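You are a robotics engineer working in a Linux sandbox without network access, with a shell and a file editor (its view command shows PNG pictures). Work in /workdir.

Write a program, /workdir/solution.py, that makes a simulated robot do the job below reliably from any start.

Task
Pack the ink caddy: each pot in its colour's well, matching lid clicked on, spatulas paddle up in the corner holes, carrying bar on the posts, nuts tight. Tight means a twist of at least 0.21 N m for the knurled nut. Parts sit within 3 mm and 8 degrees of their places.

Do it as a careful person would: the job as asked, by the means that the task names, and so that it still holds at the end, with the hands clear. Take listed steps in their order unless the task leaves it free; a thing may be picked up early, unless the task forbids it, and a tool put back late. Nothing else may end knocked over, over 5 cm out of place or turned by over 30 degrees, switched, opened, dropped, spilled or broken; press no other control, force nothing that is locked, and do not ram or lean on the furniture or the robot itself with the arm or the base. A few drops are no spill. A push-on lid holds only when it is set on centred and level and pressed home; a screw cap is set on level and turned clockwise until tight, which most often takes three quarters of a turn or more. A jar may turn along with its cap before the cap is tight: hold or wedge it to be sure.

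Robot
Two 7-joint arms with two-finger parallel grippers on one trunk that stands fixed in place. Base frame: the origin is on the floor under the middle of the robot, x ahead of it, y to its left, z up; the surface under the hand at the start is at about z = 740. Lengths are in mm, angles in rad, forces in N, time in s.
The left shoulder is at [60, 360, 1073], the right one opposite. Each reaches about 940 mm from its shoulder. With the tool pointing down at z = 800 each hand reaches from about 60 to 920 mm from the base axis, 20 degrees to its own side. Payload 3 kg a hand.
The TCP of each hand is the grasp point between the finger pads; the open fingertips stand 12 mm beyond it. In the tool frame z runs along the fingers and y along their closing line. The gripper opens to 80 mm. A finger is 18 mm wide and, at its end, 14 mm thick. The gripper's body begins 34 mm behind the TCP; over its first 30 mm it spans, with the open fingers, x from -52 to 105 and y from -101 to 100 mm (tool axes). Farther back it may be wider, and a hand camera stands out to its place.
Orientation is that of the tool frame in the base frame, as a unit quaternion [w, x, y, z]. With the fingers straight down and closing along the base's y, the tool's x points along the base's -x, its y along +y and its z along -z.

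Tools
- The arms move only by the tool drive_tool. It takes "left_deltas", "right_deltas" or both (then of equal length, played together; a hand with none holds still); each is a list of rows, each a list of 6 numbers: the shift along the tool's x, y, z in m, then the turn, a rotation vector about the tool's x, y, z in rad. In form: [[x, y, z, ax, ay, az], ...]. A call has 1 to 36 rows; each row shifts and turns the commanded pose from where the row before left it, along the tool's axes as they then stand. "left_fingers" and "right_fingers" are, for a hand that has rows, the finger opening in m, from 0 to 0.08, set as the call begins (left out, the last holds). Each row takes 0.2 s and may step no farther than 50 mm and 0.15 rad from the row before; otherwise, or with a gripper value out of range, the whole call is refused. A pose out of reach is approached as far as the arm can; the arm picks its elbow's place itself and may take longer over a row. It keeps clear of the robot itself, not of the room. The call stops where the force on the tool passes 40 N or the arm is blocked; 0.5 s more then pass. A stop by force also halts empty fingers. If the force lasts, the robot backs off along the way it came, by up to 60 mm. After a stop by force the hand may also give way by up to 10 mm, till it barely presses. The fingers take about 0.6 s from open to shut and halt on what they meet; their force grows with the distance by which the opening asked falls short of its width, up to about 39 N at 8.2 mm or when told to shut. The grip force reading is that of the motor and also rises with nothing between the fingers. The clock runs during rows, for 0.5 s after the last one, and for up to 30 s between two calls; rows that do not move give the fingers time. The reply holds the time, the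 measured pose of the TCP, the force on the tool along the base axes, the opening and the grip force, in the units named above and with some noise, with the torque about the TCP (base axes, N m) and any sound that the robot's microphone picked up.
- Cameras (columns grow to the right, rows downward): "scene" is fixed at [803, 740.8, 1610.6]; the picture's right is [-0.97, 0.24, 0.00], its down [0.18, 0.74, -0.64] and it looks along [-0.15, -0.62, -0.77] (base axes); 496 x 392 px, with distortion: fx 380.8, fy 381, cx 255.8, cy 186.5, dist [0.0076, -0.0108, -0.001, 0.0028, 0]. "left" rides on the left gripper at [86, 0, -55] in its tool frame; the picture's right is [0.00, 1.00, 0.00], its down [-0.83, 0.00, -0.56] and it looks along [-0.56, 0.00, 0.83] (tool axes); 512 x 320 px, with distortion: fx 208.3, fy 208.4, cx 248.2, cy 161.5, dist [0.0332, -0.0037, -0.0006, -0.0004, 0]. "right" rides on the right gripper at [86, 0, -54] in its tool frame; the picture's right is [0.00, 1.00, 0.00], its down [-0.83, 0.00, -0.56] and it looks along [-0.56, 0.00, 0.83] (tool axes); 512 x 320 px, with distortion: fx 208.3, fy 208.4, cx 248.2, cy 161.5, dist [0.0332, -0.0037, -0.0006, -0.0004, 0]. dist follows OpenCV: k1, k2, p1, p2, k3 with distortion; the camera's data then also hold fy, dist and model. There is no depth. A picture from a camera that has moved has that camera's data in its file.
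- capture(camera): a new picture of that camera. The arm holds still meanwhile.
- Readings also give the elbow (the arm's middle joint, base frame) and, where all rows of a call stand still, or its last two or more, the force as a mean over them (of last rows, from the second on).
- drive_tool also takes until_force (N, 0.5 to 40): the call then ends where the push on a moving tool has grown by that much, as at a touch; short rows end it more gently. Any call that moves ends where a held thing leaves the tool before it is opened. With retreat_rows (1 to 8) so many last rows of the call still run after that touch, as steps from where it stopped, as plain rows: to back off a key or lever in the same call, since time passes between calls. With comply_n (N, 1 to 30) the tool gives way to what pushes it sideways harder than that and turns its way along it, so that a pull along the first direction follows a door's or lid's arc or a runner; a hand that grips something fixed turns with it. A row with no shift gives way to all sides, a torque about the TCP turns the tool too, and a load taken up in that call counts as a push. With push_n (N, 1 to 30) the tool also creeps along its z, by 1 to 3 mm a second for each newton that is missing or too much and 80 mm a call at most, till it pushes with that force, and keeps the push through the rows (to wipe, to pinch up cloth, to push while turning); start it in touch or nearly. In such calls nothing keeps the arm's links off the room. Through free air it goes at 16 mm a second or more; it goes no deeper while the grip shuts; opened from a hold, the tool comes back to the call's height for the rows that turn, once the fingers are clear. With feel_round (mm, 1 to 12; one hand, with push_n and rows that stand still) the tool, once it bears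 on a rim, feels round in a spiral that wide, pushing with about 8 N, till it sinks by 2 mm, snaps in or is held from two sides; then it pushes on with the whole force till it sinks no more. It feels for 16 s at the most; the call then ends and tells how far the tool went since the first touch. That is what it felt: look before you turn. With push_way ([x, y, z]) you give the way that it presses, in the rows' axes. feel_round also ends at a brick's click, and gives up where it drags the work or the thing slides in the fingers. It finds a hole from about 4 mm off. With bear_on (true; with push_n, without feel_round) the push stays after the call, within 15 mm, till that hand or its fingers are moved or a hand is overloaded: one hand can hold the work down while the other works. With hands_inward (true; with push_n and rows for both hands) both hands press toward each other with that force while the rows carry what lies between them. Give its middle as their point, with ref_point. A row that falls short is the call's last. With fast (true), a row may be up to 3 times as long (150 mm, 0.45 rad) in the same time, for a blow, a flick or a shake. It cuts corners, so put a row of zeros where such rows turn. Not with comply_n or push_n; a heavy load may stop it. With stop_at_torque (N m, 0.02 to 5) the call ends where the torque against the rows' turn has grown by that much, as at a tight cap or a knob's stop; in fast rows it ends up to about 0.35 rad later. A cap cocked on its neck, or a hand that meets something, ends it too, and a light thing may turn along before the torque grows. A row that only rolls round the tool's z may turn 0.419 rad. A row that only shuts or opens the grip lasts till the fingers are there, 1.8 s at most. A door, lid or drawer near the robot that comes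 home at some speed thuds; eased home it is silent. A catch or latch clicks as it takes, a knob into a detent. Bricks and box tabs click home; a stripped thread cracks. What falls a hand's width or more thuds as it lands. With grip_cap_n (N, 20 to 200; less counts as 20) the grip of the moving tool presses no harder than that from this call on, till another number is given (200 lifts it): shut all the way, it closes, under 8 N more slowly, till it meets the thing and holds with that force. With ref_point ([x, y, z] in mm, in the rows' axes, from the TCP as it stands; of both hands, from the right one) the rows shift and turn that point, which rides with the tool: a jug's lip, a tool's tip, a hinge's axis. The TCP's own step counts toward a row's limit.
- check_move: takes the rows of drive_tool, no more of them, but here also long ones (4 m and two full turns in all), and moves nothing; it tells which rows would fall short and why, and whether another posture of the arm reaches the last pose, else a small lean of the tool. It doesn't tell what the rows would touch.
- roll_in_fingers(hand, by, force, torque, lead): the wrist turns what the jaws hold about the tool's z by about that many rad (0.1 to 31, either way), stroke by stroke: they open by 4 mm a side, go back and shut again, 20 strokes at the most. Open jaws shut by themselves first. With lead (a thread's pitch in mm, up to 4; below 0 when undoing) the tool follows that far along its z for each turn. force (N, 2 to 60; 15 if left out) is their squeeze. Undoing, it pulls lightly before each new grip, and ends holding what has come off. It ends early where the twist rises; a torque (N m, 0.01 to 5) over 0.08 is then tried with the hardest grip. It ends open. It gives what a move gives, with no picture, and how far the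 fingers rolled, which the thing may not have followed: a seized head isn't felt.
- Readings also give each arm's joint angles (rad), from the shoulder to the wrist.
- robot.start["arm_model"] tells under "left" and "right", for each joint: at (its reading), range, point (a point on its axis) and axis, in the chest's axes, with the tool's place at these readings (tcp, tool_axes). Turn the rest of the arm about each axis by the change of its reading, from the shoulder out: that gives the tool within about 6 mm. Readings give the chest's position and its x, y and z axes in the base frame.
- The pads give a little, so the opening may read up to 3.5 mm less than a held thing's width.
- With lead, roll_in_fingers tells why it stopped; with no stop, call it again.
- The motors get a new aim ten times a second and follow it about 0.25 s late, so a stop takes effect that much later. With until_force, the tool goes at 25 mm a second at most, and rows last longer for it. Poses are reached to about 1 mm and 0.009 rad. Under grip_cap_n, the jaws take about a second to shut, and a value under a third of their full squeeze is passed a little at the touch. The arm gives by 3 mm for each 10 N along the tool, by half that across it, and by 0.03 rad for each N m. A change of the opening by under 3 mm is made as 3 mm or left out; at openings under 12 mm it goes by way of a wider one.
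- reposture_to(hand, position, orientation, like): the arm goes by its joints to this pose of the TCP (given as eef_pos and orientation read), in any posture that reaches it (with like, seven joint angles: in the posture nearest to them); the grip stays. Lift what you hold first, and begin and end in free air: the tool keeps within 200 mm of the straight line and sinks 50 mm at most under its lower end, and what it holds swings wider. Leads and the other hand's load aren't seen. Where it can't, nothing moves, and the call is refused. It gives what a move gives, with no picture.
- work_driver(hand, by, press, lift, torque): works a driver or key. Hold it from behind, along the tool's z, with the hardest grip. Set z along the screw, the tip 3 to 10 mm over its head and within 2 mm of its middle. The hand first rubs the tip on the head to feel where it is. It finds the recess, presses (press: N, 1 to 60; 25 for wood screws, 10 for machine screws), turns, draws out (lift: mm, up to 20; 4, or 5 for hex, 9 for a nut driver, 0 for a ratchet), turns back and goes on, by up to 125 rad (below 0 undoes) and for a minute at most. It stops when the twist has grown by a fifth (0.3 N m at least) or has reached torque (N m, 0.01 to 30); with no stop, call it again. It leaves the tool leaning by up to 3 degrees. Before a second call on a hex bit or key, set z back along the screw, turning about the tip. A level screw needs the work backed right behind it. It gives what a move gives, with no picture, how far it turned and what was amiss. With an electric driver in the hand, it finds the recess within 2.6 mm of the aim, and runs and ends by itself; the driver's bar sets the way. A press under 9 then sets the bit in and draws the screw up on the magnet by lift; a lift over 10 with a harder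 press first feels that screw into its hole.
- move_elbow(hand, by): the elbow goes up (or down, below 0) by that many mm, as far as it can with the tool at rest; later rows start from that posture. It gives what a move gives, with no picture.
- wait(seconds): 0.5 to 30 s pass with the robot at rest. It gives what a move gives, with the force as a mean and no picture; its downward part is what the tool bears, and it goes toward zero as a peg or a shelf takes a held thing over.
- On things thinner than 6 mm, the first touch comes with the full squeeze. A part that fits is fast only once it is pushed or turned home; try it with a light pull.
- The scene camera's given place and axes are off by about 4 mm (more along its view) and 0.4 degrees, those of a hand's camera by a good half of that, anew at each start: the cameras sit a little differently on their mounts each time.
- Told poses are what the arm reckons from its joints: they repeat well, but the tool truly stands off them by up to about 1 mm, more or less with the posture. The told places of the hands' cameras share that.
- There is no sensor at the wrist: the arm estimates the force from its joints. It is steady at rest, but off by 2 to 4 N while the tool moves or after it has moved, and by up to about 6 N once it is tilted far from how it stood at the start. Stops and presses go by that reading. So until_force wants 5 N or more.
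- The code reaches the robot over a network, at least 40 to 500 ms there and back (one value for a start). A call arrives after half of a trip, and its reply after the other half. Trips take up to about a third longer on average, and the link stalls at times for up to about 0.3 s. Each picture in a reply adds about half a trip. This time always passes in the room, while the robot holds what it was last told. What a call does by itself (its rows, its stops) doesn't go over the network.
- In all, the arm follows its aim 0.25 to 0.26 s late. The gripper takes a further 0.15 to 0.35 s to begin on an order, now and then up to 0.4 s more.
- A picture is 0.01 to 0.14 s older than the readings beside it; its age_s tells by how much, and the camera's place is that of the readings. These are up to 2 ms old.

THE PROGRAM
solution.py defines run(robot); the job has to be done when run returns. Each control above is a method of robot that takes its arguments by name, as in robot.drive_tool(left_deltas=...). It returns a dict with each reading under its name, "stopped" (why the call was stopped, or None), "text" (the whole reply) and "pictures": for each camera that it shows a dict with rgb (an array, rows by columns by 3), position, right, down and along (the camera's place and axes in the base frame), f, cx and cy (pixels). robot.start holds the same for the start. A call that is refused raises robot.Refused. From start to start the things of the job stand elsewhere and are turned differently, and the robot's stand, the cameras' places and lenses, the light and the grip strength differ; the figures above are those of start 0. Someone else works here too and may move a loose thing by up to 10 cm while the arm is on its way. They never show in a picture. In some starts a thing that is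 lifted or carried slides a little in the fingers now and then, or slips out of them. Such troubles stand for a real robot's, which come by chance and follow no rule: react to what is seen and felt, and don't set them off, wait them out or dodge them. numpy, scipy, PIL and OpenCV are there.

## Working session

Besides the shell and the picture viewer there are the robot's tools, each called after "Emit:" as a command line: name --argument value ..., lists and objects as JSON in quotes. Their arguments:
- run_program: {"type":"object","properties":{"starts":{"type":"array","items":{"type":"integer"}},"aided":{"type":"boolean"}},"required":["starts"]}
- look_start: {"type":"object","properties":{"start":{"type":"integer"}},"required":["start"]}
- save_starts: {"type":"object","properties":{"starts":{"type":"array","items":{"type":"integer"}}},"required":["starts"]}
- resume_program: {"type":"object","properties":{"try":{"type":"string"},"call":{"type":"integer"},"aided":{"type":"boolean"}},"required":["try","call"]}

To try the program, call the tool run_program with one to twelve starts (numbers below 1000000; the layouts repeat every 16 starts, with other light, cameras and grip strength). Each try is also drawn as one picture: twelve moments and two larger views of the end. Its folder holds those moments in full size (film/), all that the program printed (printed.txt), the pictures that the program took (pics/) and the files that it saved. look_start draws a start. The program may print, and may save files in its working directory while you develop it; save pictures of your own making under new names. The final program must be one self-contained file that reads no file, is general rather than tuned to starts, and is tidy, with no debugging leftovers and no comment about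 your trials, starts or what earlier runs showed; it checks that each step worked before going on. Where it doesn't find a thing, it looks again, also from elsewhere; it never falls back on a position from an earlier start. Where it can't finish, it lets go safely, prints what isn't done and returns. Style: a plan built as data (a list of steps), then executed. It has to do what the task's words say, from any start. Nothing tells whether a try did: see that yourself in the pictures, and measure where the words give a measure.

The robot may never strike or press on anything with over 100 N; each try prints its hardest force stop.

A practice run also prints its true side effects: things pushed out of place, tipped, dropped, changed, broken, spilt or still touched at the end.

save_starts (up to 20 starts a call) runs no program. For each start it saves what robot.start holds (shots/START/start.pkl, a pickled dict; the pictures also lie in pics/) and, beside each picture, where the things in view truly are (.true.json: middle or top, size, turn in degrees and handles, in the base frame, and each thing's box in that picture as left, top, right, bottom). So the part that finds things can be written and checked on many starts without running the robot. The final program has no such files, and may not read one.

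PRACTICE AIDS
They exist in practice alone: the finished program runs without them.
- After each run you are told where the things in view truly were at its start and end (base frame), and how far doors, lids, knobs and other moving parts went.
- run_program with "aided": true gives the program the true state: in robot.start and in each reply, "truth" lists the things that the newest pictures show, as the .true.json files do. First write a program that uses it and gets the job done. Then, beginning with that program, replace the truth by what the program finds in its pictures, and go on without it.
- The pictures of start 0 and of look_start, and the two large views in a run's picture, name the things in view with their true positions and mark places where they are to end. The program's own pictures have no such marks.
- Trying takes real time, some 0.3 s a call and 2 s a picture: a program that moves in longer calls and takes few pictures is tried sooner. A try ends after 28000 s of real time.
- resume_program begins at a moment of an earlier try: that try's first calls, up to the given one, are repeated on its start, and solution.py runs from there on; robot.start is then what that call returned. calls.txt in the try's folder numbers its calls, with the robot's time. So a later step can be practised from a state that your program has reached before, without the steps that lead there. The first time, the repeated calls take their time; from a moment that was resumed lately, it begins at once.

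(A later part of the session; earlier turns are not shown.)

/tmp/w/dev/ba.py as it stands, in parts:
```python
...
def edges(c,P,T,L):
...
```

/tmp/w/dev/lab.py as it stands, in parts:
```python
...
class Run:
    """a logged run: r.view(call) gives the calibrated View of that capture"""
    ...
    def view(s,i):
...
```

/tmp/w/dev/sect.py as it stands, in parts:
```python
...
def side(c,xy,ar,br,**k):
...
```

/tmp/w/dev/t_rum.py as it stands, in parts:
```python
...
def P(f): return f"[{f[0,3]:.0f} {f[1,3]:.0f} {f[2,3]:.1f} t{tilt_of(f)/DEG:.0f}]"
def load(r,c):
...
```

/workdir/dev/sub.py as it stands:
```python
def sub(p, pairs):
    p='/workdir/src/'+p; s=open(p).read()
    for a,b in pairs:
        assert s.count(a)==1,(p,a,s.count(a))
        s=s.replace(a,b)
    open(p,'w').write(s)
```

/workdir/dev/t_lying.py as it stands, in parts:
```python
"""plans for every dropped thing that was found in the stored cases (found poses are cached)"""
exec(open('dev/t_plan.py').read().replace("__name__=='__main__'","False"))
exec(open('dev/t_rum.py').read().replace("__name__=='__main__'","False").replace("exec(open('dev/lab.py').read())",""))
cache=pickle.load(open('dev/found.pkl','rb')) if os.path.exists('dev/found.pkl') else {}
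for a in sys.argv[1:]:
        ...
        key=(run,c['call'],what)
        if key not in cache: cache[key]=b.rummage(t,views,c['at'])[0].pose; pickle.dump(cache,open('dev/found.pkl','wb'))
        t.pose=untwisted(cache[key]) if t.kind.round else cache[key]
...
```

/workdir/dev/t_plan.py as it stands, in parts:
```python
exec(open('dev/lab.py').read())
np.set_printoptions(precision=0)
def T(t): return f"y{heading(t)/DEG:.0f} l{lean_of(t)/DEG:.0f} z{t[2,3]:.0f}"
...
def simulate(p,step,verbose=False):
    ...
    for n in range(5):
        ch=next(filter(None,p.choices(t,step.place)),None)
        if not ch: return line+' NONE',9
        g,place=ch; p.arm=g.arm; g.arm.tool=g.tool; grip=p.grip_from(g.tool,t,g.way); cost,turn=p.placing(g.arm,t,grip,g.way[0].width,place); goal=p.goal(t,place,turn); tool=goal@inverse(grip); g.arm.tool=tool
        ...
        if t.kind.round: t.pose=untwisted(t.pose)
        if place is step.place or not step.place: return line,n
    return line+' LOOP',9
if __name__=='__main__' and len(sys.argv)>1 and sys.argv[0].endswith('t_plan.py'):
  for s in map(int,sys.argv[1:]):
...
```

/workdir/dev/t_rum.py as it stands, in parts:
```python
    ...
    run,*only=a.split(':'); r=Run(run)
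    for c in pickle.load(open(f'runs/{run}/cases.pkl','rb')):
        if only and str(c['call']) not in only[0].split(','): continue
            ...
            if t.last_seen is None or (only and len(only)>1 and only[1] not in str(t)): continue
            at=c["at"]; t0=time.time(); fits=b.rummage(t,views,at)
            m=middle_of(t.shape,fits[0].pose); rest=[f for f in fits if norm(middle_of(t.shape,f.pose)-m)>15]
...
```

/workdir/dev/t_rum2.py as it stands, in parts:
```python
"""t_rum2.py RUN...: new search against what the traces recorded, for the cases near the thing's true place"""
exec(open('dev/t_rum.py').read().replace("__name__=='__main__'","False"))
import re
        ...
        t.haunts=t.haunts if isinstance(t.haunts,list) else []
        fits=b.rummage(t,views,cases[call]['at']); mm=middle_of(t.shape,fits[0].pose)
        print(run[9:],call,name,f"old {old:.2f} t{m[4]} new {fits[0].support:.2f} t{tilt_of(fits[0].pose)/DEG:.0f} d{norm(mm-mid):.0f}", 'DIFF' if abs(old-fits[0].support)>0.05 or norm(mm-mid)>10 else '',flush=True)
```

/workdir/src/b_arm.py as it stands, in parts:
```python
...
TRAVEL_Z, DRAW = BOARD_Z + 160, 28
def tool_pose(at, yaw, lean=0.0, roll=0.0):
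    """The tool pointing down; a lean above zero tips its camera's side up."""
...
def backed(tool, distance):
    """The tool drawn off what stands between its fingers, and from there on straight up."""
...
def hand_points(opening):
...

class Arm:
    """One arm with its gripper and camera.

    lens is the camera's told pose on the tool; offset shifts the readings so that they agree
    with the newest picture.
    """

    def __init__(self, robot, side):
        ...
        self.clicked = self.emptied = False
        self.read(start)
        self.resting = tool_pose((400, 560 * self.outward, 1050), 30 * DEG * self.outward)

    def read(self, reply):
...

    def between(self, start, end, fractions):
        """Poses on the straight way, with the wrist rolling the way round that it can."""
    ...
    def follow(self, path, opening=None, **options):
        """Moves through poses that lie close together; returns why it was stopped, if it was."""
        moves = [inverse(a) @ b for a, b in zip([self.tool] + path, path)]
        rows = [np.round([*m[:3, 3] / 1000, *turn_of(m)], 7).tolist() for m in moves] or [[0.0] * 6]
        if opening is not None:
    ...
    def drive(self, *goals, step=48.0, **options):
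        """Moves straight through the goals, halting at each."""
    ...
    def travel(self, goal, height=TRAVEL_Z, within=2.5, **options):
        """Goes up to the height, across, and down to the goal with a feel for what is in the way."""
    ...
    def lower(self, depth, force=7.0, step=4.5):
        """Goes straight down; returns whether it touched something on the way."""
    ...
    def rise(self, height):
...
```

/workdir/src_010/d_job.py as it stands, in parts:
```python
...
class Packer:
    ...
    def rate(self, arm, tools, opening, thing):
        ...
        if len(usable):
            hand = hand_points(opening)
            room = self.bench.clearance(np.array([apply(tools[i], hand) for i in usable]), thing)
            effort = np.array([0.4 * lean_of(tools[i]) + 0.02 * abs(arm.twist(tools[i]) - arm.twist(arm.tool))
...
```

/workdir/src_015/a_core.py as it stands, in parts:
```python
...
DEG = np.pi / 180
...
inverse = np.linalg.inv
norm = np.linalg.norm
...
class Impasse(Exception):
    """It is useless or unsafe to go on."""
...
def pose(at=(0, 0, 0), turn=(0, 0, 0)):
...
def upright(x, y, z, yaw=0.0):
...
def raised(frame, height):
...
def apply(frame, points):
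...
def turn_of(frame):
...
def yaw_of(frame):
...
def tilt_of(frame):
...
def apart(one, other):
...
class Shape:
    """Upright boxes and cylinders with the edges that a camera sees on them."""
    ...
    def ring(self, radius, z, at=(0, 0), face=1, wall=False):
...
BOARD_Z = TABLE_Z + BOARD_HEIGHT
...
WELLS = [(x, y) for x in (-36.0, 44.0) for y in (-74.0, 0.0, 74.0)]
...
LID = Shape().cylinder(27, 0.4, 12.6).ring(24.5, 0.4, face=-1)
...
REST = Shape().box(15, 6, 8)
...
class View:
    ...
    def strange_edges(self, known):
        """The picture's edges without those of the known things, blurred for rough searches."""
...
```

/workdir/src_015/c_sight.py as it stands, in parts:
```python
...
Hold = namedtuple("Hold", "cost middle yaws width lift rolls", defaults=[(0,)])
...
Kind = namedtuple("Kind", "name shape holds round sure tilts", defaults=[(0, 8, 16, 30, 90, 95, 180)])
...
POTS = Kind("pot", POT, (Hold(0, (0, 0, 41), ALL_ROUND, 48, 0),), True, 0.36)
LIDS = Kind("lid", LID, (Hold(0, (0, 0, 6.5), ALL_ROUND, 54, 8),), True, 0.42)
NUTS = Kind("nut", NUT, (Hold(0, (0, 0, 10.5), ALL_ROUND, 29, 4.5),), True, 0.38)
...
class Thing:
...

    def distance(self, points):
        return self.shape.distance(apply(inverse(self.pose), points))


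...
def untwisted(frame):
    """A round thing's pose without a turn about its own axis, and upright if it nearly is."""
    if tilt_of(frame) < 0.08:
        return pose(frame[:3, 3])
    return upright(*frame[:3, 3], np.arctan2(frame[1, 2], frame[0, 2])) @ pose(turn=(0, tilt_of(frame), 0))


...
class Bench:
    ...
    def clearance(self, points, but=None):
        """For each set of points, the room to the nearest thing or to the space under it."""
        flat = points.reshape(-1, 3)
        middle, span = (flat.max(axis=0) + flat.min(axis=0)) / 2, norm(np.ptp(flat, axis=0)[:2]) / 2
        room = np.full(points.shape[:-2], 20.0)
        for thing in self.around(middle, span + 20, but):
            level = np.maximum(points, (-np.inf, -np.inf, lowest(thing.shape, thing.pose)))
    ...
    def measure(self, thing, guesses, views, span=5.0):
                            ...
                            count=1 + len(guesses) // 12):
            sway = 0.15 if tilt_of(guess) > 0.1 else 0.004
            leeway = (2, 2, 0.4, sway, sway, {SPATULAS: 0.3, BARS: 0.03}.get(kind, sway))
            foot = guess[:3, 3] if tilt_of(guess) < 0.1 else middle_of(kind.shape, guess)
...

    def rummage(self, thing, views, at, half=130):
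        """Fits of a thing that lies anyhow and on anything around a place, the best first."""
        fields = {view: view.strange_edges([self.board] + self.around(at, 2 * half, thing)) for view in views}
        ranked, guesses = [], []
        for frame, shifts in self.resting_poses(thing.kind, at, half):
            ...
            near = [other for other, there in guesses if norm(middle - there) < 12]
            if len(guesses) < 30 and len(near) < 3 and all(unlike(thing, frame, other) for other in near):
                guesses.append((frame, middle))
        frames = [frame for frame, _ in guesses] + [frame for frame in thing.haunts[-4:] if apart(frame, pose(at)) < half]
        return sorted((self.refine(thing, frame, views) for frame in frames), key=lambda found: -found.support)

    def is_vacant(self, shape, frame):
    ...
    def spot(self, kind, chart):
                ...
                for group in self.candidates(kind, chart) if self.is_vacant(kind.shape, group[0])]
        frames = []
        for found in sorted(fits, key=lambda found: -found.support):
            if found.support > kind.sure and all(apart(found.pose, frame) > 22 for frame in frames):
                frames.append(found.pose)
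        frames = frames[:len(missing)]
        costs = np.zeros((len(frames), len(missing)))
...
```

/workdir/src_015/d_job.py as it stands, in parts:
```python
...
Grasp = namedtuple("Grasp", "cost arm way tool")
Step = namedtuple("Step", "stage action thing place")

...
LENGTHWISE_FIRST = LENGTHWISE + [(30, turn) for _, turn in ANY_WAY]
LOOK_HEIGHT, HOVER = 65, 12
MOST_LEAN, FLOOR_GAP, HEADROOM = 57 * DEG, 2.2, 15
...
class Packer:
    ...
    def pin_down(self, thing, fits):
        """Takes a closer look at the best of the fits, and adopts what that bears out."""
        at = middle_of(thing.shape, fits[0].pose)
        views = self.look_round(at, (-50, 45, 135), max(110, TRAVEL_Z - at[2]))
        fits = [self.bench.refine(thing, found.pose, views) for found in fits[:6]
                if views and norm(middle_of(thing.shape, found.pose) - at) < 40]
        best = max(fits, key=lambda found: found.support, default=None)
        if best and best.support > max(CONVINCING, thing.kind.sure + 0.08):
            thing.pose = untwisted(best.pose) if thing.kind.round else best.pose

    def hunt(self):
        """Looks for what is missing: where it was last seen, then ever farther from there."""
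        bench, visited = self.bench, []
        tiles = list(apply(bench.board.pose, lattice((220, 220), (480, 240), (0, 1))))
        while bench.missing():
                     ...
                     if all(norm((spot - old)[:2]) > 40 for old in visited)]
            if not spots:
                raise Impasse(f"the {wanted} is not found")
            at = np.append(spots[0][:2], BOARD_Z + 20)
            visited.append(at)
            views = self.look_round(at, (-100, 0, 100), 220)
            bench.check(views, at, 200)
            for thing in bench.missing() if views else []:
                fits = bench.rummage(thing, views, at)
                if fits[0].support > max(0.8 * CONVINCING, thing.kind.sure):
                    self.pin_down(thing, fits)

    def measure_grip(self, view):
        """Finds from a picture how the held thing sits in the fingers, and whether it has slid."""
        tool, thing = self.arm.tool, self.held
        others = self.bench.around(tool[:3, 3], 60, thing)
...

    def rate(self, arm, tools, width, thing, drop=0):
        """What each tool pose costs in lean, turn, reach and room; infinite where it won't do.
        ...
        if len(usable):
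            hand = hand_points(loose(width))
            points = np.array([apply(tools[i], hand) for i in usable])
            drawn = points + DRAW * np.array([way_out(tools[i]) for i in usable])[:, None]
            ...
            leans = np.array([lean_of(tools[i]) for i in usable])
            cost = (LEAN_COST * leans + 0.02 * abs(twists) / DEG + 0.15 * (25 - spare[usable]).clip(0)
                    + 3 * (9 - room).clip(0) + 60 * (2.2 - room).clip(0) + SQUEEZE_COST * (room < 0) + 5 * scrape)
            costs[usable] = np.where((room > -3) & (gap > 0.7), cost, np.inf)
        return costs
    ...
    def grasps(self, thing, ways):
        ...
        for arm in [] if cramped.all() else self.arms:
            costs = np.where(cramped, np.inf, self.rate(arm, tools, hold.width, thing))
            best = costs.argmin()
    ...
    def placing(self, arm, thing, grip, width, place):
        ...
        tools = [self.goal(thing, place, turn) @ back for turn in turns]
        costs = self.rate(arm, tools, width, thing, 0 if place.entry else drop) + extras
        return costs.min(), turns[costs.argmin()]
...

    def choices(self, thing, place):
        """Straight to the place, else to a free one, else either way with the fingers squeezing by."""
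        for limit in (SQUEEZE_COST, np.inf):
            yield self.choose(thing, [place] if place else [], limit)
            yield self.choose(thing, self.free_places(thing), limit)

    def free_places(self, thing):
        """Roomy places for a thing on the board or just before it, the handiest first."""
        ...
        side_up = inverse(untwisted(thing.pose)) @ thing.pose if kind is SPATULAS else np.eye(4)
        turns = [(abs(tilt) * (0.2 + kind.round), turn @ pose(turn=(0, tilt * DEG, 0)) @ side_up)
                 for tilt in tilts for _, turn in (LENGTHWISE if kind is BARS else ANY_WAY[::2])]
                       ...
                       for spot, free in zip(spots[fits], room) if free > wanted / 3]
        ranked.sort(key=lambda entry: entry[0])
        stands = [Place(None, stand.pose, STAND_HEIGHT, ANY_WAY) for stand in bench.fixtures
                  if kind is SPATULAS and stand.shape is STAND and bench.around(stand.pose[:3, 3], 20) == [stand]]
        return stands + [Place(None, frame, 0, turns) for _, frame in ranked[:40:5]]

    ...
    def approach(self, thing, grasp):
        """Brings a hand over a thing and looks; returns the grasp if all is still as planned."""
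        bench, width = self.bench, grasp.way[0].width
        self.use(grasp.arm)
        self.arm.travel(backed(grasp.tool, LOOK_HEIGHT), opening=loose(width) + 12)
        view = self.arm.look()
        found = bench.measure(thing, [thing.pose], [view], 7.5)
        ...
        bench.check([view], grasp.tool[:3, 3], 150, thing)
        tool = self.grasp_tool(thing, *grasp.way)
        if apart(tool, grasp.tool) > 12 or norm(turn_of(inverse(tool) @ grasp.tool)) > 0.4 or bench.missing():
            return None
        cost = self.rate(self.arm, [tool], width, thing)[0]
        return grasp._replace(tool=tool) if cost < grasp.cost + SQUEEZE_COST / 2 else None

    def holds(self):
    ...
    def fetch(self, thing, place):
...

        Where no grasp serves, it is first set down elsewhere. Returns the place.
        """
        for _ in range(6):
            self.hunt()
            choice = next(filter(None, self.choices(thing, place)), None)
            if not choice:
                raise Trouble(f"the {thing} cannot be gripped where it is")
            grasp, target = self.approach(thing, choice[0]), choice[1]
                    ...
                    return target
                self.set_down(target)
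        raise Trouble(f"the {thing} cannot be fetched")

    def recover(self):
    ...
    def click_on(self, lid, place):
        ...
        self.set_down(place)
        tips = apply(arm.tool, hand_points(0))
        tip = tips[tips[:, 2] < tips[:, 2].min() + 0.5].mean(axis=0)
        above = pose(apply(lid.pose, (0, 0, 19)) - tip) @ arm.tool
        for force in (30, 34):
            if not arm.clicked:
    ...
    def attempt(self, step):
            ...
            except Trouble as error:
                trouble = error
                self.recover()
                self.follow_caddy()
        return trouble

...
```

```bash
cd /workdir; python3 - <<'E'
exec(open('/workdir/dev/sub.py').read())
sub('b_arm.py',[
('''    with the newest picture.
    """
''','''    with the newest picture; setbacks are tool poses that have led nowhere.
    """
'''),
('''        self.read(start)
''','''        self.read(start)
        self.goal, self.setbacks = self.tool, []
'''),
('''        moves = [inverse(a) @ b for a, b in zip([self.tool] + path, path)]
''','''        self.goal = path[-1] if path else self.tool
        moves = [inverse(a) @ b for a, b in zip([self.tool] + path, path)]
'''),
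('''    def between(self, start, end, fractions):''','''    def setbacks_at(self, tool):
        return sum(apart(tool, old) < 30 and (tool * old)[:3, :3].sum() > 2.9 for old in self.setbacks)

    def between(self, start, end, fractions):'''),
])
sub('c_sight.py',[
('''LIDS = Kind("lid", LID, (Hold(0, (0, 0, 6.5), ALL_ROUND, 54, 8),), True, 0.42)''',
 '''LIDS = Kind("lid", LID, (Hold(0, (0, 0, 6.5), ALL_ROUND, 54, 8),), True, 0.42, (0, 16, 30, 45, 60, 90, 180))'''),
('''    """A round thing's pose without a turn about its own axis, and upright if it nearly is."""
    if tilt_of(frame) < 0.08:
        return pose(frame[:3, 3])
    return upright(*frame[:3, 3], np.arctan2(frame[1, 2], frame[0, 2])) @ pose(turn=(0, tilt_of(frame), 0))
''','''    """A round thing's pose without a turn about its own axis, and level if it nearly is."""
    tilt = tilt_of(frame)
    if np.sin(tilt) < 0.08:
        return pose(frame[:3, 3], (0, np.pi * round(tilt / np.pi), 0))
    return upright(*frame[:3, 3], np.arctan2(frame[1, 2], frame[0, 2])) @ pose(turn=(0, tilt, 0))
'''),
('''            sway = 0.15 if tilt_of(guess) > 0.1 else 0.004
''','''            sway = 0.15 if np.sin(tilt_of(guess)) > 0.1 else 0.004
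'''),
('''        """For each set of points, the room to the nearest thing or to the space under it."""
''','''        """For each set of points, the room to the board's side, to things and to the space under them."""
'''),
('''        room = np.full(points.shape[:-2], 20.0)
''','''        room = np.where(points[..., 2] < BOARD_Z - 3, self.board.distance(points), 20.0).min(axis=-1)
'''),
('''    def rummage(self, thing, views, at, half=130):
        """Fits of a thing that lies anyhow and on anything around a place, the best first."""
        fields = {view: view.strange_edges([self.board] + self.around(at, 2 * half, thing)) for view in views}
''','''    def rummage(self, thing, views, at, half, hints):
        """Fits of a thing that lies anyhow and on anything around a place, the best first."""
        known = [self.board] + self.around(at, half + 130, thing)
        fields = {view: view.strange_edges(known) for view in views}
'''),
('''            if len(guesses) < 30 and len(near) < 3 and all(unlike(thing, frame, other) for other in near):
                guesses.append((frame, middle))
        frames = [frame for frame, _ in guesses] + [frame for frame in thing.haunts[-4:] if apart(frame, pose(at)) < half]
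        return sorted((self.refine(thing, frame, views) for frame in frames), key=lambda found: -found.support)
''','''            if len(near) * half < 300 and all(unlike(thing, frame, other) for other in near):
                guesses.append((frame, middle))
                if len(guesses) == 30:
                    break
        frames = [frame for frame, _ in guesses]
        frames += [frame for frame in hints if norm((middle_of(thing.shape, frame) - at)[:2]) < half + 20]
        fits = [self.refine(thing, frame, views) for frame in frames]
        return sorted(fits, key=lambda found: -found.support)
'''),
])
sub('d_job.py',[
('''        """Takes a closer look at the best of the fits, and adopts what that bears out."""
        at = middle_of(thing.shape, fits[0].pose)
        views = self.look_round(at, (-50, 45, 135), max(110, TRAVEL_Z - at[2]))
        fits = [self.bench.refine(thing, found.pose, views) for found in fits[:6]
                if views and norm(middle_of(thing.shape, found.pose) - at) < 40]
        best = max(fits, key=lambda found: found.support, default=None)
        if best and best.support > max(CONVINCING, thing.kind.sure + 0.08):
            thing.pose = untwisted(best.pose) if thing.kind.round else best.pose
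''','''        """The best fit after a closer look at the first of the given ones."""
        at = middle_of(thing.shape, fits[0].pose)
        views = self.look_round(at, (-50, 45, 135), max(110, TRAVEL_Z - at[2]))
        if not views:
            return fits[0]
        return self.bench.rummage(thing, views, at, 16, [found.pose for found in fits[:6]])[0]
'''),
('''        bench, visited = self.bench, []
''','''        bench, visited, leads = self.bench, [], {thing: [] for thing in self.bench.things}
'''),
('''            if not spots:
                raise Impasse(f"the {wanted} is not found")
            at = np.append(spots[0][:2], BOARD_Z + 20)
            visited.append(at)
            views = self.look_round(at, (-100, 0, 100), 220)
            bench.check(views, at, 200)
            for thing in bench.missing() if views else []:
                fits = bench.rummage(thing, views, at)
                if fits[0].support > max(0.8 * CONVINCING, thing.kind.sure):
                    self.pin_down(thing, fits)
''','''            if not spots:
                if not wanted.adopt(leads[wanted], wanted.kind.sure):
                    raise Impasse(f"the {wanted} is not found")
                continue
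            at = np.append(spots[0][:2], BOARD_Z + 20)
            visited.append(at)
            views = self.look_round(at, (-100, 0, 100), 220)
            bench.check(views, at, 200)
            for thing in bench.missing() if views else []:
                fits = bench.rummage(thing, views, at, 130, thing.haunts[-4:])
                if fits[0].support > max(0.8 * CONVINCING, thing.kind.sure):
                    leads[thing].append(self.pin_down(thing, fits))
                    thing.adopt(leads[thing], max(CONVINCING, thing.kind.sure + 0.08))
'''),
('''    def rate(self, arm, tools, width, thing, drop=0):''','''    def rate(self, arm, tools, opening, thing, drop=0):'''),
('''            hand = hand_points(loose(width))
''','''            hand = hand_points(opening)
'''),
('''            cost = (LEAN_COST * leans + 0.02 * abs(twists) / DEG + 0.15 * (25 - spare[usable]).clip(0)
                    + 3 * (9 - room).clip(0) + 60 * (2.2 - room).clip(0) + SQUEEZE_COST * (room < 0) + 5 * scrape)
''','''            setbacks = np.array([arm.setbacks_at(tools[i]) for i in usable])
            cost = (LEAN_COST * leans + 0.02 * abs(twists) / DEG + 0.15 * (25 - spare[usable]).clip(0)
                    + 3 * (9 - room).clip(0) + 60 * (2.2 - room).clip(0) + SQUEEZE_COST * (room < 0)
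                    + 5 * scrape + 40 * setbacks)
'''),
('self.rate(arm, tools, hold.width, thing))','self.rate(arm, tools, loose(hold.width), thing))'),
('self.rate(arm, tools, width, thing, 0 if','self.rate(arm, tools, loose(width), thing, 0 if'),
('''    def choices(self, thing, place):
        """Straight to the place, else to a free one, else either way with the fingers squeezing by."""
        for limit in (SQUEEZE_COST, np.inf):
            yield self.choose(thing, [place] if place else [], limit)
            yield self.choose(thing, self.free_places(thing), limit)
''','''    def best_way(self, thing, place, limit):
        """A grasp that leads straight to the place, else to a free one."""
        return (self.choose(thing, [place] if place else [], limit)
                or self.choose(thing, self.free_places(thing), limit))

    def drags(self, thing):
        """Ways to slide a thing into more room with the shut fingers on top of it."""
        bench = self.bench
        rim = apply(thing.pose, thing.shape.edges[:, 0])
        spots = apply(thing.pose, sorted({hold.middle for hold in thing.kind.holds}))
        spots = np.vstack([spots, 2 * middle_of(thing.shape, thing.pose) - spots])
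        circles = spots[:, None] + Shape().ring(thing.kind.holds[0].width / 2 + 16, 0).edges[:, 0]
        tops = [max(rim[norm((rim - spot)[:, :2], axis=1) < 20, 2], default=spot[2] + 6) for spot in spots]
        starts = [tool_pose((*spot[:2], top + 12), yaw * DEG)
                  for spot, top in zip(spots, tops) for yaw in range(0, 360, 15)]
        costs = {arm: self.rate(arm, starts, 0, thing) for arm in self.arms}
        for angle in range(0, 360, 4):
            shift = apply(upright(0, 0, 0, angle * DEG), (DRAG, 0, 0))
            room = bench.clearance(rim + np.linspace(0, 1, 9)[:, None, None] * shift, thing)
            gain = bench.clearance(circles + shift, thing).max() + room[-1] / 4
            if room.min() > min(room[0], 3) - 2.5 and gain > 5:
                ends = [pose(shift) @ start for start in starts]
                for arm in self.arms:
                    total = costs[arm] + self.rate(arm, ends, 0, thing)
                    yield Drag(total.min() - 4 * gain, arm, starts[total.argmin()], shift)
'''),
('''Step = namedtuple(''','''Drag = namedtuple("Drag", "cost arm tool shift")
Step = namedtuple('''),
('LOOK_HEIGHT, HOVER = 65, 12','LOOK_HEIGHT, HOVER, DRAG = 65, 12, 60'),
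('''(abs(tilt) * (0.2 + kind.round), turn''','''(abs(tilt) * (0.2 if kind is BARS else 1.2), turn'''),
('''        ranked.sort(key=lambda entry: entry[0])
''','''        frames = []
        for _, frame in sorted(ranked, key=lambda entry: entry[0]):
            if len(frames) < 8 and all(apart(frame, other) > 40 for other in frames):
                frames.append(frame)
'''),
('''for _, frame in ranked[:40:5]]''','''for frame in frames]'''),
('''        bench, width = self.bench, grasp.way[0].width
        self.use(grasp.arm)
        self.arm.travel(backed(grasp.tool, LOOK_HEIGHT), opening=loose(width) + 12)
''','''        bench, (hold, _, *slant) = self.bench, grasp.way
        self.use(grasp.arm)
        self.arm.travel(backed(grasp.tool, LOOK_HEIGHT), opening=loose(hold.width) + 12)
'''),
('''        tool = self.grasp_tool(thing, *grasp.way)
        if apart(tool, grasp.tool) > 12 or norm(turn_of(inverse(tool) @ grasp.tool)) > 0.4 or bench.missing():
            return None
        cost = self.rate(self.arm, [tool], width, thing)[0]
        return grasp._replace(tool=tool) if cost < grasp.cost + SQUEEZE_COST / 2 else None
''','''        tools = {yaw: self.grasp_tool(thing, hold, yaw, *slant) for yaw in hold.yaws}
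        turn, yaw = min((norm(turn_of(inverse(tool) @ grasp.tool)), yaw) for yaw, tool in tools.items())
        cost = self.rate(self.arm, [tools[yaw]], loose(hold.width), thing)[0]
        if (turn > 0.4 or apart(tools[yaw], grasp.tool) > 12 or cost > grasp.cost + SQUEEZE_COST / 2
                or bench.missing()):
            return None
        return grasp._replace(way=(hold, yaw, *slant), tool=tools[yaw])

    def drag(self, thing):
        """Slides a low thing out of a tight spot; returns whether there was a way to do that."""
        drags = [drag for drag in self.drags(thing) if drag.cost < SQUEEZE_COST]
        if thing.kind is POTS or not drags:
            return False
        _, arm, tool, shift = min(drags, key=lambda drag: drag.cost)
        self.use(arm)
        arm.travel(raised(tool, 20), opening=0)
        arm.setbacks.append(tool)
        if arm.lower(30, step=3):
            arm.drive(pose(shift) @ arm.tool, step=5, push_n=10)
            thing.pose = pose(shift) @ thing.pose
        arm.rise(TRAVEL_Z)
        thing.lose()
        return True
'''),
('''        Where no grasp serves, it is first set down elsewhere. Returns the place.
        """
        for _ in range(6):
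            self.hunt()
            choice = next(filter(None, self.choices(thing, place)), None)
            if not choice:
''','''        Where no grasp serves, it is first set down elsewhere, dragged, or gripped with the fingers
        squeezing by. Returns the place.
        """
        for count in range(8):
            self.hunt()
            choice = self.best_way(thing, place, SQUEEZE_COST)
            if not choice and count < 4 and self.drag(thing):
                continue
            choice = choice or self.best_way(thing, place, np.inf)
            if not choice:
'''),
('''                self.set_down(target)
        raise''','''                self.set_down(target)
                self.arm.setbacks.append(self.arm.tool)
        raise'''),
('''                trouble = error
''','''                trouble = error
                if not self.arm.emptied:
                    self.arm.setbacks.append(self.arm.goal)
'''),
])
sub('c_sight.py',[('''    def distance(self, points):
        return self.shape.distance(apply(inverse(self.pose), points))
''','''    def adopt(self, fits, least):
        """Takes the pose of the best fit if that has enough support; returns whether it has."""
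        best = max(fits, key=lambda found: found.support, default=None)
        if best and best.support > least:
            self.pose = untwisted(best.pose) if self.kind.round else best.pose
        return self.pose is not None

    def distance(self, points):
        return self.shape.distance(apply(inverse(self.pose), points))
''')])
import re
s=open('dev/t_plan.py').read()
s=s.replace("ch=next(filter(None,p.choices(t,step.place)),None)\n","""ch=p.best_way(t,step.place,SQUEEZE_COST)
        if not ch and n<4:
            ds=[d for d in p.drags(t) if d.cost<SQUEEZE_COST]
            if ds: d=min(ds,key=lambda d:d.cost); line+=f" drag{d.arm.side[0]}{d.cost:.0f}{d.tool[:3,3]}{d.shift[:2]}"; t.pose=pose(d.shift)@t.pose; continue
        ch=ch or p.best_way(t,step.place,np.inf)
""").replace("        if place is step.place or not step.place: return line,n\n","        if place is step.place or not step.place: return line,n\n        g.arm.setbacks.append(tool)\n")
open('dev/t_plan.py','w').write(s)
for f in ('dev/t_lying.py','dev/t_rum.py','dev/t_rum2.py'):
    s=open(f).read()
    s=s.replace("b.rummage(t,views,c['at'])","b.rummage(t,views,c['at'],130,t.haunts[-4:])").replace("b.rummage(t,views,at)","b.rummage(t,views,at,130,t.haunts[-4:])").replace("b.rummage(t,views,cases[call]['at'])","b.rummage(t,views,cases[call]['at'],130,t.haunts[-4:])")
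    open(f,'w').write(s)
E
(ASIDE=1 python3 dev/t_lying.py 146:56:bar 148:46:bar; python3 dev/t_lying.py 143:966:bar 143:290,327:lid 143:1034:nut 147:853:nut 147:143:pot) & python3 dev/t_lying.py 145:478:spat 154:427,572,716:spat 143:581:spat; wait
```

```text
146 56 [860 59 756.0 t12] carc NONE 10s
145 478 [496 -66 745.1 t90] spas r198(14(-48, 0) y79 l42 z758>y60 l42 z758) via[ 438. -211.  746.]t90 r53(62(-48, 0) y60 l42 z757>y-9 l48 z820) 8s
148 46 [635 111 750.8 t0] carc r1278 via[456. 110. 740.]t0 7s
154 427 [675 17 781.4 t90] spas dragl-46[688.  21. 799.][-60.   0.] r163(14(92, 0) y-162 l2 z787>y-180 l2 z764) via[ 563. -111.  758.]t90 r55(62(-48, 0) y0 l42 z769>y-29 l48 z820) 43s
154 572 [792 517 759.0 t91] spas l135(62(-92, 0) y-37 l1 z766>y-80 l2 z766) via[610. -53. 758.]t90 r61(62(-40, 0) y-80 l50 z769>y-80 l40 z814) via[ 667. -242.  752.]t0 l44(97(-24, 0) y-71 l24 z854>y-0 l24 z860) 22s
143 966 [461 -20 740.6 t1] carc dragr-772[399. -20. 763.][-60.   0.] r2(-62(0, 0) y90 l1 z755>y90 l0 z858) 62s
143 290 [716 -18 796.3 t48] yell r27(6.5(-36, 0) y-15 l12 z809>y120 l36 z812) 2s
143 327 [654 -182 765.7 t180] yell r147(6.5(-128, 0) y-30 l52 z769>y-20 l38 z779) via[ 576. -206.  779.]t90 r43(6.5(-36, 0) y-20 l54 z787>y120 l36 z807) 16s
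154 716 [611 -58 758.1 t90] spas r38(97(-40, 0) y-78 l50 z770>y-81 l40 z849) via[ 667. -242.  752.]t0 l45(97(-24, 0) y-81 l24 z854>y-0 l24 z860) 15s
143 1034 [668 -55 792.3 t180] nutn r1540(10.5(-176, 0) y20 l4 z786>y20 l4 z762) via[ 537. -149.  768.]t180 r152(10.5(148, 0) y-20 l32 z769>y-60 l53 z768) via[ 543. -157.  768.]t95 r84(10.5(68, 0) y-63 l33 z779>y-60 l52 z767) via[ 539. -196.  754.]t16 r0 52s
143 581 [613 -247 759.2 t91] spas r141(62(100, 0) y85 l9 z768>y80 l10 z768) via[ 534. -181.  758.]t90 l131(62(-88, 0) y-100 l2 z767>y-100 l2 z767) via[ 534. -181.  758.]t90 r136(62(80, 0) y80 l10 z768>y80 l10 z768) via[ 534. -181.  758.]t90 l142(62(-108, 0) y-100 l18 z769>y-100 l18 z769) via[ 534. -181.  758.]t90 l145(14(-88, 0) y-100 l2 z767>y-100 l2 z767) via[ 534. -181.  758.]t90 LOOP 64s
147 853 [652 324 767.4 t180] nutn l158(10.5(148, 0) y-50 l32 z769>y80 l53 z768) via[508. 284. 768.]t95 l75(10.5(-40, 0) y-96 l56 z774>y-80 l10 z769) via[505. 280. 756.]t30 l1 23s
147 143 [425 303 764.5 t92] blap r46(41(56, 0) y11 l40 z771>y160 l56 z799) 1s
```

```bash
cd /workdir; python3 - <<'E'
exec(open('/workdir/dev/sub.py').read())
sub('c_sight.py',[('''        room = np.where(points[..., 2] < BOARD_Z - 3, self.board.distance(points), 20.0).min(axis=-1)
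''','''        room = np.where(points[..., 2] < BOARD_Z - 3, self.board.distance(points), 20).min(axis=-1, initial=20)
''')])
E
cat > dev/t_case.py <<'E'
exec(open('dev/t_plan.py').read().replace("__name__=='__main__'","False"))
exec(open('dev/t_rum.py').read().replace("__name__=='__main__'","False").replace("exec(open('dev/lab.py').read())",""))
def case(n,call,what):
    cache=pickle.load(open('dev/found.pkl','rb'))
    run=[x for x in sorted(os.listdir('runs')) if x.endswith(f'start{n}')][-1]; r=Run(run)
    c=[c for c in pickle.load(open(f'runs/{run}/cases.pkl','rb')) if c['call']==call][0]
    b,views=load(r,c); t=[t for t in b.missing() if what in str(t) and t.last_seen is not None][-1]
    t.pose=cache[(run,call,what)]; p=Packer(r.stub); p.bench=b; p.wells=dict(zip(['pink','black','green','blue','yellow','red'],WELLS))
    return p,b,t
E
cat > /tmp/t2.py <<'E'
exec(open('dev/t_case.py').read())
for a in ((146,56,'bar'),(148,46,'bar')):
    p,b,t=case(*a); print(P(t.pose),yaw_of(t.pose)/DEG,P(b.caddy.pose),[P(f.pose) for f in b.fixtures if f.shape is REST])
    rim=apply(t.pose,t.shape.edges[:,0])
    for angle in list(range(80,104,4))+list(range(260,284,4))+[0,180]:
        shift=apply(upright(0,0,0,angle*DEG),(60,0,0)); print(angle,b.clearance(rim+np.linspace(0,1,9)[:,None,None]*shift,t))
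    print(sorted([(round(d.cost),d.tool[:3,3].round().tolist(),d.shift.round().tolist()) for d in p.drags(t)])[:3])
p,b,t=case(143,581,'spat'); print([(str(x),P(x.pose)) for x in b.all_of(SPATULAS)],P(b.caddy.pose)); print([P(x.frame) for x in p.free_places(t)]); print([(str(x),P(x.pose)) for x in b.around(t.pose[:3,3],150) if x.kind])
E
python3 /tmp/t2.py
```

```text
Traceback (most recent call last):
  File "/tmp/t2.py", line 3, in <module>
    p,b,t=case(*a); print(P(t.pose),yaw_of(t.pose)/DEG,P(b.caddy.pose),[P(f.pose) for f in b.fixtures if f.shape is REST])
          ~~~~^^^^
  File "<string>", line 8, in case
KeyError: ('016_start146', 56, 'bar')
```

```bash
cd /workdir; sed -i "s|    t.pose=cache\[(run,call,what)\]; |    if (run,call,what) not in cache: cache[(run,call,what)]=b.rummage(t,views,c['at'],130,t.haunts[-4:])[0].pose; pickle.dump(cache,open('dev/found.pkl','wb'))\n    t.pose=cache[(run,call,what)]; |" dev/t_case.py; python3 /tmp/t2.py
```

```text
[860 59 756.0 t12] 179.8692056010017 [751 59 752.0 t0] ['[883 -37 752.0 t0]', '[883 155 752.0 t0]']
80 [-1. -1. -1. -1. -1. -1. -1. -2. -2.]
84 [-1. -1. -1. -1. -1. -1. -1. -2. -2.]
88 [-1. -1. -1. -1. -1. -1. -1. -2. -2.]
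92 [-1. -1. -1. -1. -1. -1. -1. -1. -1.]
96 [-1. -1. -1. -1. -1.  0.  1.  2.  1.]
100 [-1. -1. -1.  0.  1.  1. -1. -2. -3.]
260 [-1. -1. -1. -0.  1.  1. -1. -2. -3.]
264 [-1. -1. -1. -1. -1. -0.  1.  1. -4.]
268 [-1. -1. -1. -1. -1. -1. -1. -1. -5.]
272 [-1. -1. -1. -1. -1. -1. -1. -2. -4.]
276 [-1. -1. -1. -1. -1. -1. -1. -2. -4.]
280 [-1. -1. -1. -1. -1. -1. -1. -2. -3.]
0 [-1. -1. -1. -1. -1. -1. -1.  3.  9.]
180 [ -1.  -0.  -8. -12. -12. -12. -12. -12. -12.]Traceback (most recent call last):
  File "/tmp/t2.py", line 7, in <module>
    print(sorted([(round(d.cost),d.tool[:3,3].round().tolist(),d.shift.round().tolist()) for d in p.drags(t)])[:3])
                   ~~~~~^^^^^^^^
OverflowError: cannot convert float infinity to integer
```

```bash
cd /workdir; python3 - <<'E'
exec(open('/workdir/dev/sub.py').read())
s=open('src/d_job.py').read(); a=s.index("    def drags(self, thing):"); b=s.index("    def free_places(self, thing):")
s=s[:a]+'''    def drags(self, thing):
        """Ways to slide a thing into more room with the shut fingers on top of it."""
        bench, holds = self.bench, thing.kind.holds
        rim = apply(thing.pose, thing.shape.edges[:, 0])
        spots = apply(thing.pose, sorted({hold.middle for hold in holds}))
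        spots = np.vstack([spots, 2 * middle_of(thing.shape, thing.pose) - spots])
        circles = spots[:, None] + Shape().ring(holds[0].width / 2 + 16, 0).edges[:, 0]
        for spot in spots:
            spot[2] = max(rim[norm((rim - spot)[:, :2], axis=1) < 20, 2], default=spot[2] + 6)
        tools = [tips_on(spot, tool_pose((0, 0, 0), yaw * DEG, lean * DEG))
                 for spot, yaw, lean in product(spots, range(0, 360, 15), (0, 15, 30))]
        for arm in self.arms:
            costs = self.rate(arm, tools, 0, thing)
            best = np.argsort(costs)[:24]
            for angle in range(0, 360, 3):
                shift = apply(upright(0, 0, 0, angle * DEG), (DRAG, 0, 0))
                room = bench.clearance(rim + np.linspace(0, 1, 9)[:, None, None] * shift, thing)
                if room.min() > min(room[0], 3) - 2.5:
                    gain = bench.clearance(circles + shift, thing).max() + room.mean()
                    totals = costs[best] + self.rate(arm, [pose(shift) @ tools[i] for i in best], 0, thing)
                    yield Drag(totals.min() - 4 * gain, arm, tools[best[totals.argmin()]], shift)

'''+s[b:]
open('src/d_job.py','w').write(s)
sub('d_job.py',[('''        tips = apply(arm.tool, hand_points(0))
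        tip = tips[tips[:, 2] < tips[:, 2].min() + 0.5].mean(axis=0)
        above = pose(apply(lid.pose, (0, 0, 19)) - tip) @ arm.tool
''','''        above = tips_on(apply(lid.pose, (0, 0, 19)), arm.tool)
'''),
('''        drags = [drag for drag in self.drags(thing) if drag.cost < SQUEEZE_COST]
        if thing.kind is POTS or not drags:
            return False
        _, arm, tool, shift = min(drags, key=lambda drag: drag.cost)
''','''        drags = [] if thing.kind is POTS else [drag for drag in self.drags(thing) if drag.cost < SQUEEZE_COST]
        if not drags:
            return False
        _, arm, tool, shift = min(drags, key=lambda drag: drag.cost)
'''),
('''step=5, push_n=10)''','''step=5, push_n=10, push_way=(-tool[2, :3]).tolist())'''),
])
sub('b_arm.py',[('''class Arm:
''','''def tips_on(point, tool):
    """The tool, shifted so that the lowest part of its shut fingers is on a point."""
    tips = apply(tool, hand_points(0))
    return pose(point - tips[tips[:, 2] < tips[:, 2].min() + 0.5].mean(axis=0)) @ tool


class Arm:
''')])
E
cat > /tmp/t2.py <<'E'
exec(open('dev/t_case.py').read())
for a in ((146,56,'bar'),(148,46,'bar'),(143,966,'bar')):
    p,b,t=case(*a); print(P(t.pose),yaw_of(t.pose)/DEG,P(b.caddy.pose),[P(f.pose) for f in b.fixtures if f.shape is REST]); t0=time.time()
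    print(*sorted([(np.round(d.cost).item(),d.arm.side,d.tool[:3,3].round().tolist(),T(d.tool),d.shift.round().tolist()) for d in p.drags(t)])[:3],time.time()-t0,sep='\n')
p,b,t=case(143,581,'spat'); print([(str(x),P(x.pose)) for x in b.all_of(SPATULAS)],P(b.caddy.pose)); print([P(x.frame) for x in p.free_places(t)]); print([(str(x),P(x.pose)) for x in b.around(t.pose[:3,3],150) if x.kind])
E
python3 /tmp/t2.py
```

```text
[860 59 756.0 t12] 179.8692056010017 [751 59 752.0 t0] ['[883 -37 752.0 t0]', '[883 155 752.0 t0]']
(-46.0, 'left', [861.0, 59.0, 784.0], 'y180 l30 z784', [-6.0, 60.0, 0.0])
(-45.0, 'left', [861.0, 59.0, 784.0], 'y180 l30 z784', [-9.0, 59.0, 0.0])
(-42.0, 'left', [861.0, 59.0, 784.0], 'y180 l30 z784', [-3.0, 60.0, 0.0])
1.5953679084777832
[635 111 750.8 t0] -179.8319595373769 [751 110 751.9 t0] ['[883 14 752.0 t0]', '[883 206 752.0 t0]']
2.7928619384765625
[461 -20 740.6 t1] -179.88833167684805 [651 62 752.0 t0] ['[784 -35 752.0 t0]', '[785 157 752.0 t0]']
(-148.0, 'left', [321.0, -20.0, 762.0], 'y-45 l0 z762', [-59.0, 9.0, 0.0])
(-148.0, 'left', [321.0, -20.0, 762.0], 'y-45 l0 z762', [-59.0, 12.0, 0.0])
(-148.0, 'left', [321.0, -20.0, 762.0], 'y-45 l0 z762', [-58.0, 16.0, 0.0])
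7.099692344665527
[('spatula', '[613 -247 759.2 t91]'), ('spatula', '[568 -340 752.0 t0]'), ('spatula', '[641 457 752.0 t0]'), ('spatula', '[567 457 752.0 t0]')] [652 62 751.7 t0]
['[643 -340 752.0 t0]', '[522 -239 752.0 t0]', '[417 -329 740.0 t0]', '[372 -344 740.0 t0]', '[522 -194 752.0 t0]', '[327 -329 740.0 t0]', '[522 -149 752.0 t0]', '[417 -284 740.0 t0]', '[372 -299 740.0 t0]']
[('yellow lid', '[620 -165 765.3 t180]'), ('spatula', '[613 -247 759.2 t91]'), ('spatula', '[568 -340 752.0 t0]')]
```

```bash
cd /workdir; python3 - <<'E'
exec(open('/workdir/dev/sub.py').read())
sub('d_job.py',[('''        spots = apply(thing.pose, sorted({hold.middle for hold in holds}))
        spots = np.vstack([spots, 2 * middle_of(thing.shape, thing.pose) - spots])
''','''        spots = np.array([apply(thing.pose @ upright(0, 0, 0, yaw * DEG), middle)
                          for middle, yaw in sorted({(hold.middle, hold.yaws[0]) for hold in holds})])
'''),
('''                self.arm.setbacks.append(self.arm.tool)
        raise''','''        raise'''),
('''        frames = []
        for _, frame in sorted(ranked, key=lambda entry: entry[0]):
            if len(frames) < 8 and all(apart(frame, other) > 40 for other in frames):
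''','''        frames, tried = [], [pose(middle_of(kind.shape, haunt)) for haunt in thing.haunts[-8:]]
        for _, frame in sorted(ranked, key=lambda entry: entry[0]):
            if len(frames) < 8 and all(apart(frame, other) > 40 for other in frames + tried):
'''),
])
s=open('dev/t_plan.py').read().replace("        g.arm.setbacks.append(tool)\n","        t.haunts+=[t.pose,t.pose]\n"); open('dev/t_plan.py','w').write(s)
E
(ASIDE=1 python3 dev/t_lying.py 146:56:bar 148:46:bar; python3 dev/t_lying.py 143:966:bar 143:1034:nut 147:853:nut ) & python3 dev/t_lying.py 143:581:spat 145:478:spat 154:427,572,716:spat ; wait
```

```text
143 581 [613 -247 759.2 t91] spas r141(62(100, 0) y85 l9 z768>y80 l10 z756) via[ 429. -271.  746.]t90 r59(62(-40, 0) y-100 l50 z757>y-14 l40 z820) 11s
146 56 [860 59 756.0 t12] carc dragl-50[865. 199. 783.][27. 53.] dragl-54[888. 237. 784.][38. 47.] dragl-108[926. 299. 784.][ 6. 60.] dragl-119[933. 359. 784.][ -0. -60.] NONE 14s
145 478 [496 -66 745.1 t90] spas r198(14(-48, 0) y79 l42 z758>y60 l42 z758) via[ 438. -211.  746.]t90 r53(62(-48, 0) y60 l42 z757>y-9 l48 z820) 8s
148 46 [635 111 750.8 t0] carc r1278 via[456. 155. 740.]t0 8s
143 966 [461 -20 740.6 t1] carc dragr-148[461. -98. 764.][-60.   0.] r2(-62(0, 0) y90 l1 z755>y90 l0 z858) 15s
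154 427 [675 17 781.4 t90] spas dragl-44[688.  21. 799.][-60.   0.] r163(14(92, 0) y-162 l2 z787>y-180 l2 z764) via[ 563. -111.  758.]t90 r55(62(-48, 0) y0 l42 z769>y-29 l48 z820) 38s
154 572 [792 517 759.0 t91] spas l135(62(-92, 0) y-37 l1 z766>y-80 l2 z766) via[610. -53. 758.]t90 r61(62(-40, 0) y-80 l50 z769>y-80 l40 z814) via[ 667. -242.  752.]t0 l44(97(-24, 0) y-71 l24 z854>y-0 l24 z860) 22s
143 1034 [668 -55 792.3 t180] nutn dragr380[667. -56. 807.][-60.   6.] dragr9[608. -54. 806.][-60.   3.] r164(10.5(144, 0) y0 l36 z786>y-60 l49 z768) via[ 543. -157.  768.]t95 r84(10.5(68, 0) y-63 l33 z779>y-60 l52 z767) via[ 539. -196.  754.]t16 r0 55s
147 853 [652 324 767.4 t180] nutn l158(10.5(148, 0) y-50 l32 z769>y80 l53 z768) via[508. 284. 768.]t95 l75(10.5(-40, 0) y-96 l56 z774>y-60 l10 z769) via[503. 235. 756.]t30 l0 20s
154 716 [611 -58 758.1 t90] spas r38(97(-40, 0) y-78 l50 z770>y-81 l40 z849) via[ 667. -242.  752.]t0 l45(97(-24, 0) y-81 l24 z854>y-0 l24 z860) 14s
```

```bash
cd /workdir; python3 - <<'E'
exec(open('/workdir/dev/sub.py').read())
s=open('src/d_job.py').read(); a=s.index("        for arm in self.arms:\n            costs = self.rate(arm, tools, 0, thing)"); b=s.index("    def free_places(self, thing):")
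s=s[:a]+'''        costs = {arm: self.rate(arm, tools, 0, thing) for arm in self.arms}
        for angle, length in product(range(0, 360, 4), (25, 55)):
            shift = apply(upright(0, 0, 0, angle * DEG), (length, 0, 0))
            room = bench.clearance(rim + np.linspace(0, 1, 8)[:, None, None] * shift, thing)
            for arm in self.arms if room.min() > min(room[0], 3) - 2.5 else []:
                far = (norm((spots + shift - arm.shoulder)[:, :2], axis=1) - 720).clip(0)
                gain = (bench.clearance(circles + shift, thing) - far / 8).max() + room[-1] / 2
                best = np.argsort(costs[arm])[:16]
                totals = costs[arm][best] + self.rate(arm, [pose(shift) @ tools[i] for i in best], 0, thing)
                yield Drag(totals.min() - 4 * gain, arm, tools[best[totals.argmin()]], shift)

'''+s[b:]
s=s.replace('LOOK_HEIGHT, HOVER, DRAG = 65, 12, 60','LOOK_HEIGHT, HOVER = 65, 12')
open('src/d_job.py','w').write(s)
E
cat > /tmp/t2.py <<'E'
exec(open('dev/t_case.py').read())
p,b,t=case(146,56,'bar')
for sh in ((27,53,0),(0,55,0)):
    t0=t.pose; t.pose=pose(sh)@t0; print(P(t.pose),[P(x.frame) for x in p.free_places(t)])
    gs=sorted([g for bound,ways in p.styles(t) if bound<45 for g in p.grasps(t,ways) if g.cost<1000],key=lambda g:g.cost)
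    for g in gs[:5]: print(round(g.cost),g.arm.side,g.way[0].middle,g.way[1:],T(g.tool),[np.round(p.placing(g.arm,t,p.grip_from(g.tool,t,g.way),g.way[0].width,pl)[0]).item() for pl in p.free_places(t)])
    t.pose=t0
E
python3 /tmp/t2.py & (ASIDE=1 python3 dev/t_lying.py 146:56:bar 148:46:bar; python3 dev/t_lying.py 143:966:bar); wait
```

```text
[887 112 756.0 t12] ['[411 106 740.0 t0]', '[411 151 740.0 t0]', '[411 196 740.0 t0]', '[411 16 740.0 t0]', '[411 -29 740.0 t0]', '[411 241 740.0 t0]', '[411 -74 740.0 t0]', '[411 286 740.0 t0]']
[860 114 756.0 t12] ['[411 106 740.0 t0]', '[411 151 740.0 t0]', '[411 196 740.0 t0]', '[411 16 740.0 t0]', '[411 -29 740.0 t0]', '[411 241 740.0 t0]', '[411 -74 740.0 t0]', '[411 286 740.0 t0]']
50 left (-124, 0, 5.5) (90, -12, -9) y-90 l12 z770 [13.0, 13.0, 13.0, 13.0, 13.0, 14.0, 13.0, 14.0]
136 left (-124, 0, 5.5) (90, -16, -9) y-91 l16 z770 [17.0, 17.0, 17.0, 17.0, 16.0, 17.0, 16.0, 17.0]
146 56 [860 59 756.0 t12] carc dragl-2[865. 199. 783.][17. 52.] dragl-2[882. 252. 783.][ 6. 55.] dragl-9[888. 308. 783.][-11.  22.] dragl-10[877. 330. 783.][ 2. 55.] NONE 23s
148 46 [635 111 750.8 t0] carc dragl-34[635.  49. 774.][-6. 24.] r25 via[456. 155. 740.]t0 8s
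143 966 [461 -20 740.6 t1] carc dragr-120[461. -98. 764.][-49. -26.] r2(-62(0, 0) y90 l1 z755>y90 l0 z858) 14s
```

```bash
cd /workdir; python3 - <<'E'
exec(open('/workdir/dev/sub.py').read())
s=open('src/d_job.py').read(); a=s.index("    def drags(self, thing):"); b=s.index("    def free_places(self, thing):")
s=s[:a]+'''    def drags(self, thing):
        """Ways to slide a thing, with the shut fingers on top of it, to where it can be gripped."""
        start, places = thing.pose, self.free_places(thing)
        rim = apply(start, thing.shape.edges[:, 0])
        tools = []
        for middle, yaw in sorted({(hold.middle, hold.yaws[0]) for hold in thing.kind.holds}):
            spot = apply(start @ upright(0, 0, 0, yaw * DEG), middle)
            spot[2] = max(rim[norm((rim - spot)[:, :2], axis=1) < 20, 2], default=spot[2] + 6)
            tools += [tips_on(spot, tool_pose((0, 0, 0), turn * DEG, lean * DEG))
                      for turn, lean in product(range(0, 360, 15), (0, 15, 30))]
        costs = {arm: self.rate(arm, tools, 0, thing) for arm in self.arms}
        lengthwise = np.linalg.svd((rim - rim.mean(axis=0)) * (1, 1, 0))[2][0]
        for angle, length in product(range(0, 360, 30), (25, 55)):
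            shift = length * apply(upright(0, 0, 0, angle * DEG), lengthwise)
            room = self.bench.clearance(rim + np.linspace(0, 1, 8)[:, None, None] * shift, thing)
            if room.min() > min(room[0], 3) - 2.5:
                thing.pose = pose(shift) @ start
                choice, thing.pose = self.choose(thing, places[:3], 300), start
                outlook = (choice[0].cost if choice else 300) - 2 * room[-1]
                for arm in self.arms:
                    totals = costs[arm] + self.rate(arm, [pose(shift) @ tool for tool in tools], 0, thing)
                    yield Drag(totals.min() + outlook, arm, tools[totals.argmin()], shift)

'''+s[b:]
open('src/d_job.py','w').write(s)
E
(ASIDE=1 python3 dev/t_lying.py 146:56:bar 148:46:bar; python3 dev/t_lying.py 143:966:bar) & python3 dev/t_lying.py 154:427:spat 143:1034:nut; wait; sed -n 45,60p runs/016_start146/calls.txt | cut -c1-120;  sed -n 42,48p runs/016_start148/calls.txt | cut -c1-120
```

```text
146 56 [860 59 756.0 t12] carc dragl73[865. 201. 783.][ 0. 55.] l62(-124(-12, -9) y-90 l12 z770>y-90 l12 z756) via[412. 106. 741.]t7 31s
148 46 [635 111 750.8 t0] carc dragr32[635.  49. 774.][-0. 25.] l47 via[456. 155. 740.]t0 26s
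154 427 [675 17 781.4 t90] spas dragl50[688.  21. 799.][-52. -17.] r167(14(96, 0) y-162 l6 z787>y-180 l6 z764) via[ 563. -111.  758.]t90 r55(62(-48, 0) y0 l42 z769>y-29 l48 z820) 70s
143 966 [461 -20 740.6 t1] carc dragl-38[461. 120. 763.][-48.  27.] r2(-62(0, 0) y90 l1 z755>y90 l0 z858) 72s
143 1034 [668 -55 792.3 t180] nutn dragr621[667. -56. 807.][24. -6.] dragr310[692. -61. 804.][-17. -52.] r158(10.5(140, 0) y90 l40 z786>y100 l50 z767) via[ 536. -185.  767.]t90 r62(10.5(-36, 0) y-75 l55 z775>y-60 l20 z767) via[ 506. -221.  754.]t16 r0 86s
45 104.5 s drive_tool
46 105.7 s drive_tool
47 107.3 s drive_tool
48 108.5 s drive_tool
49 109.8 s drive_tool
50 110.6 s drive_tool
51 111.6 s drive_tool
52 112.8 s drive_tool
53 115.7 s drive_tool
54 116.0 s capture
55 118.5 s drive_tool
56 118.6 s capture
57 122.1 s drive_tool
58 122.2 s capture
59 125.7 s drive_tool
60 125.8 s capture
42 102.7 s drive_tool
43 105.6 s drive_tool
44 105.7 s capture
45 108.2 s drive_tool
46 108.4 s capture
47 112.0 s drive_tool
48 112.1 s capture
```

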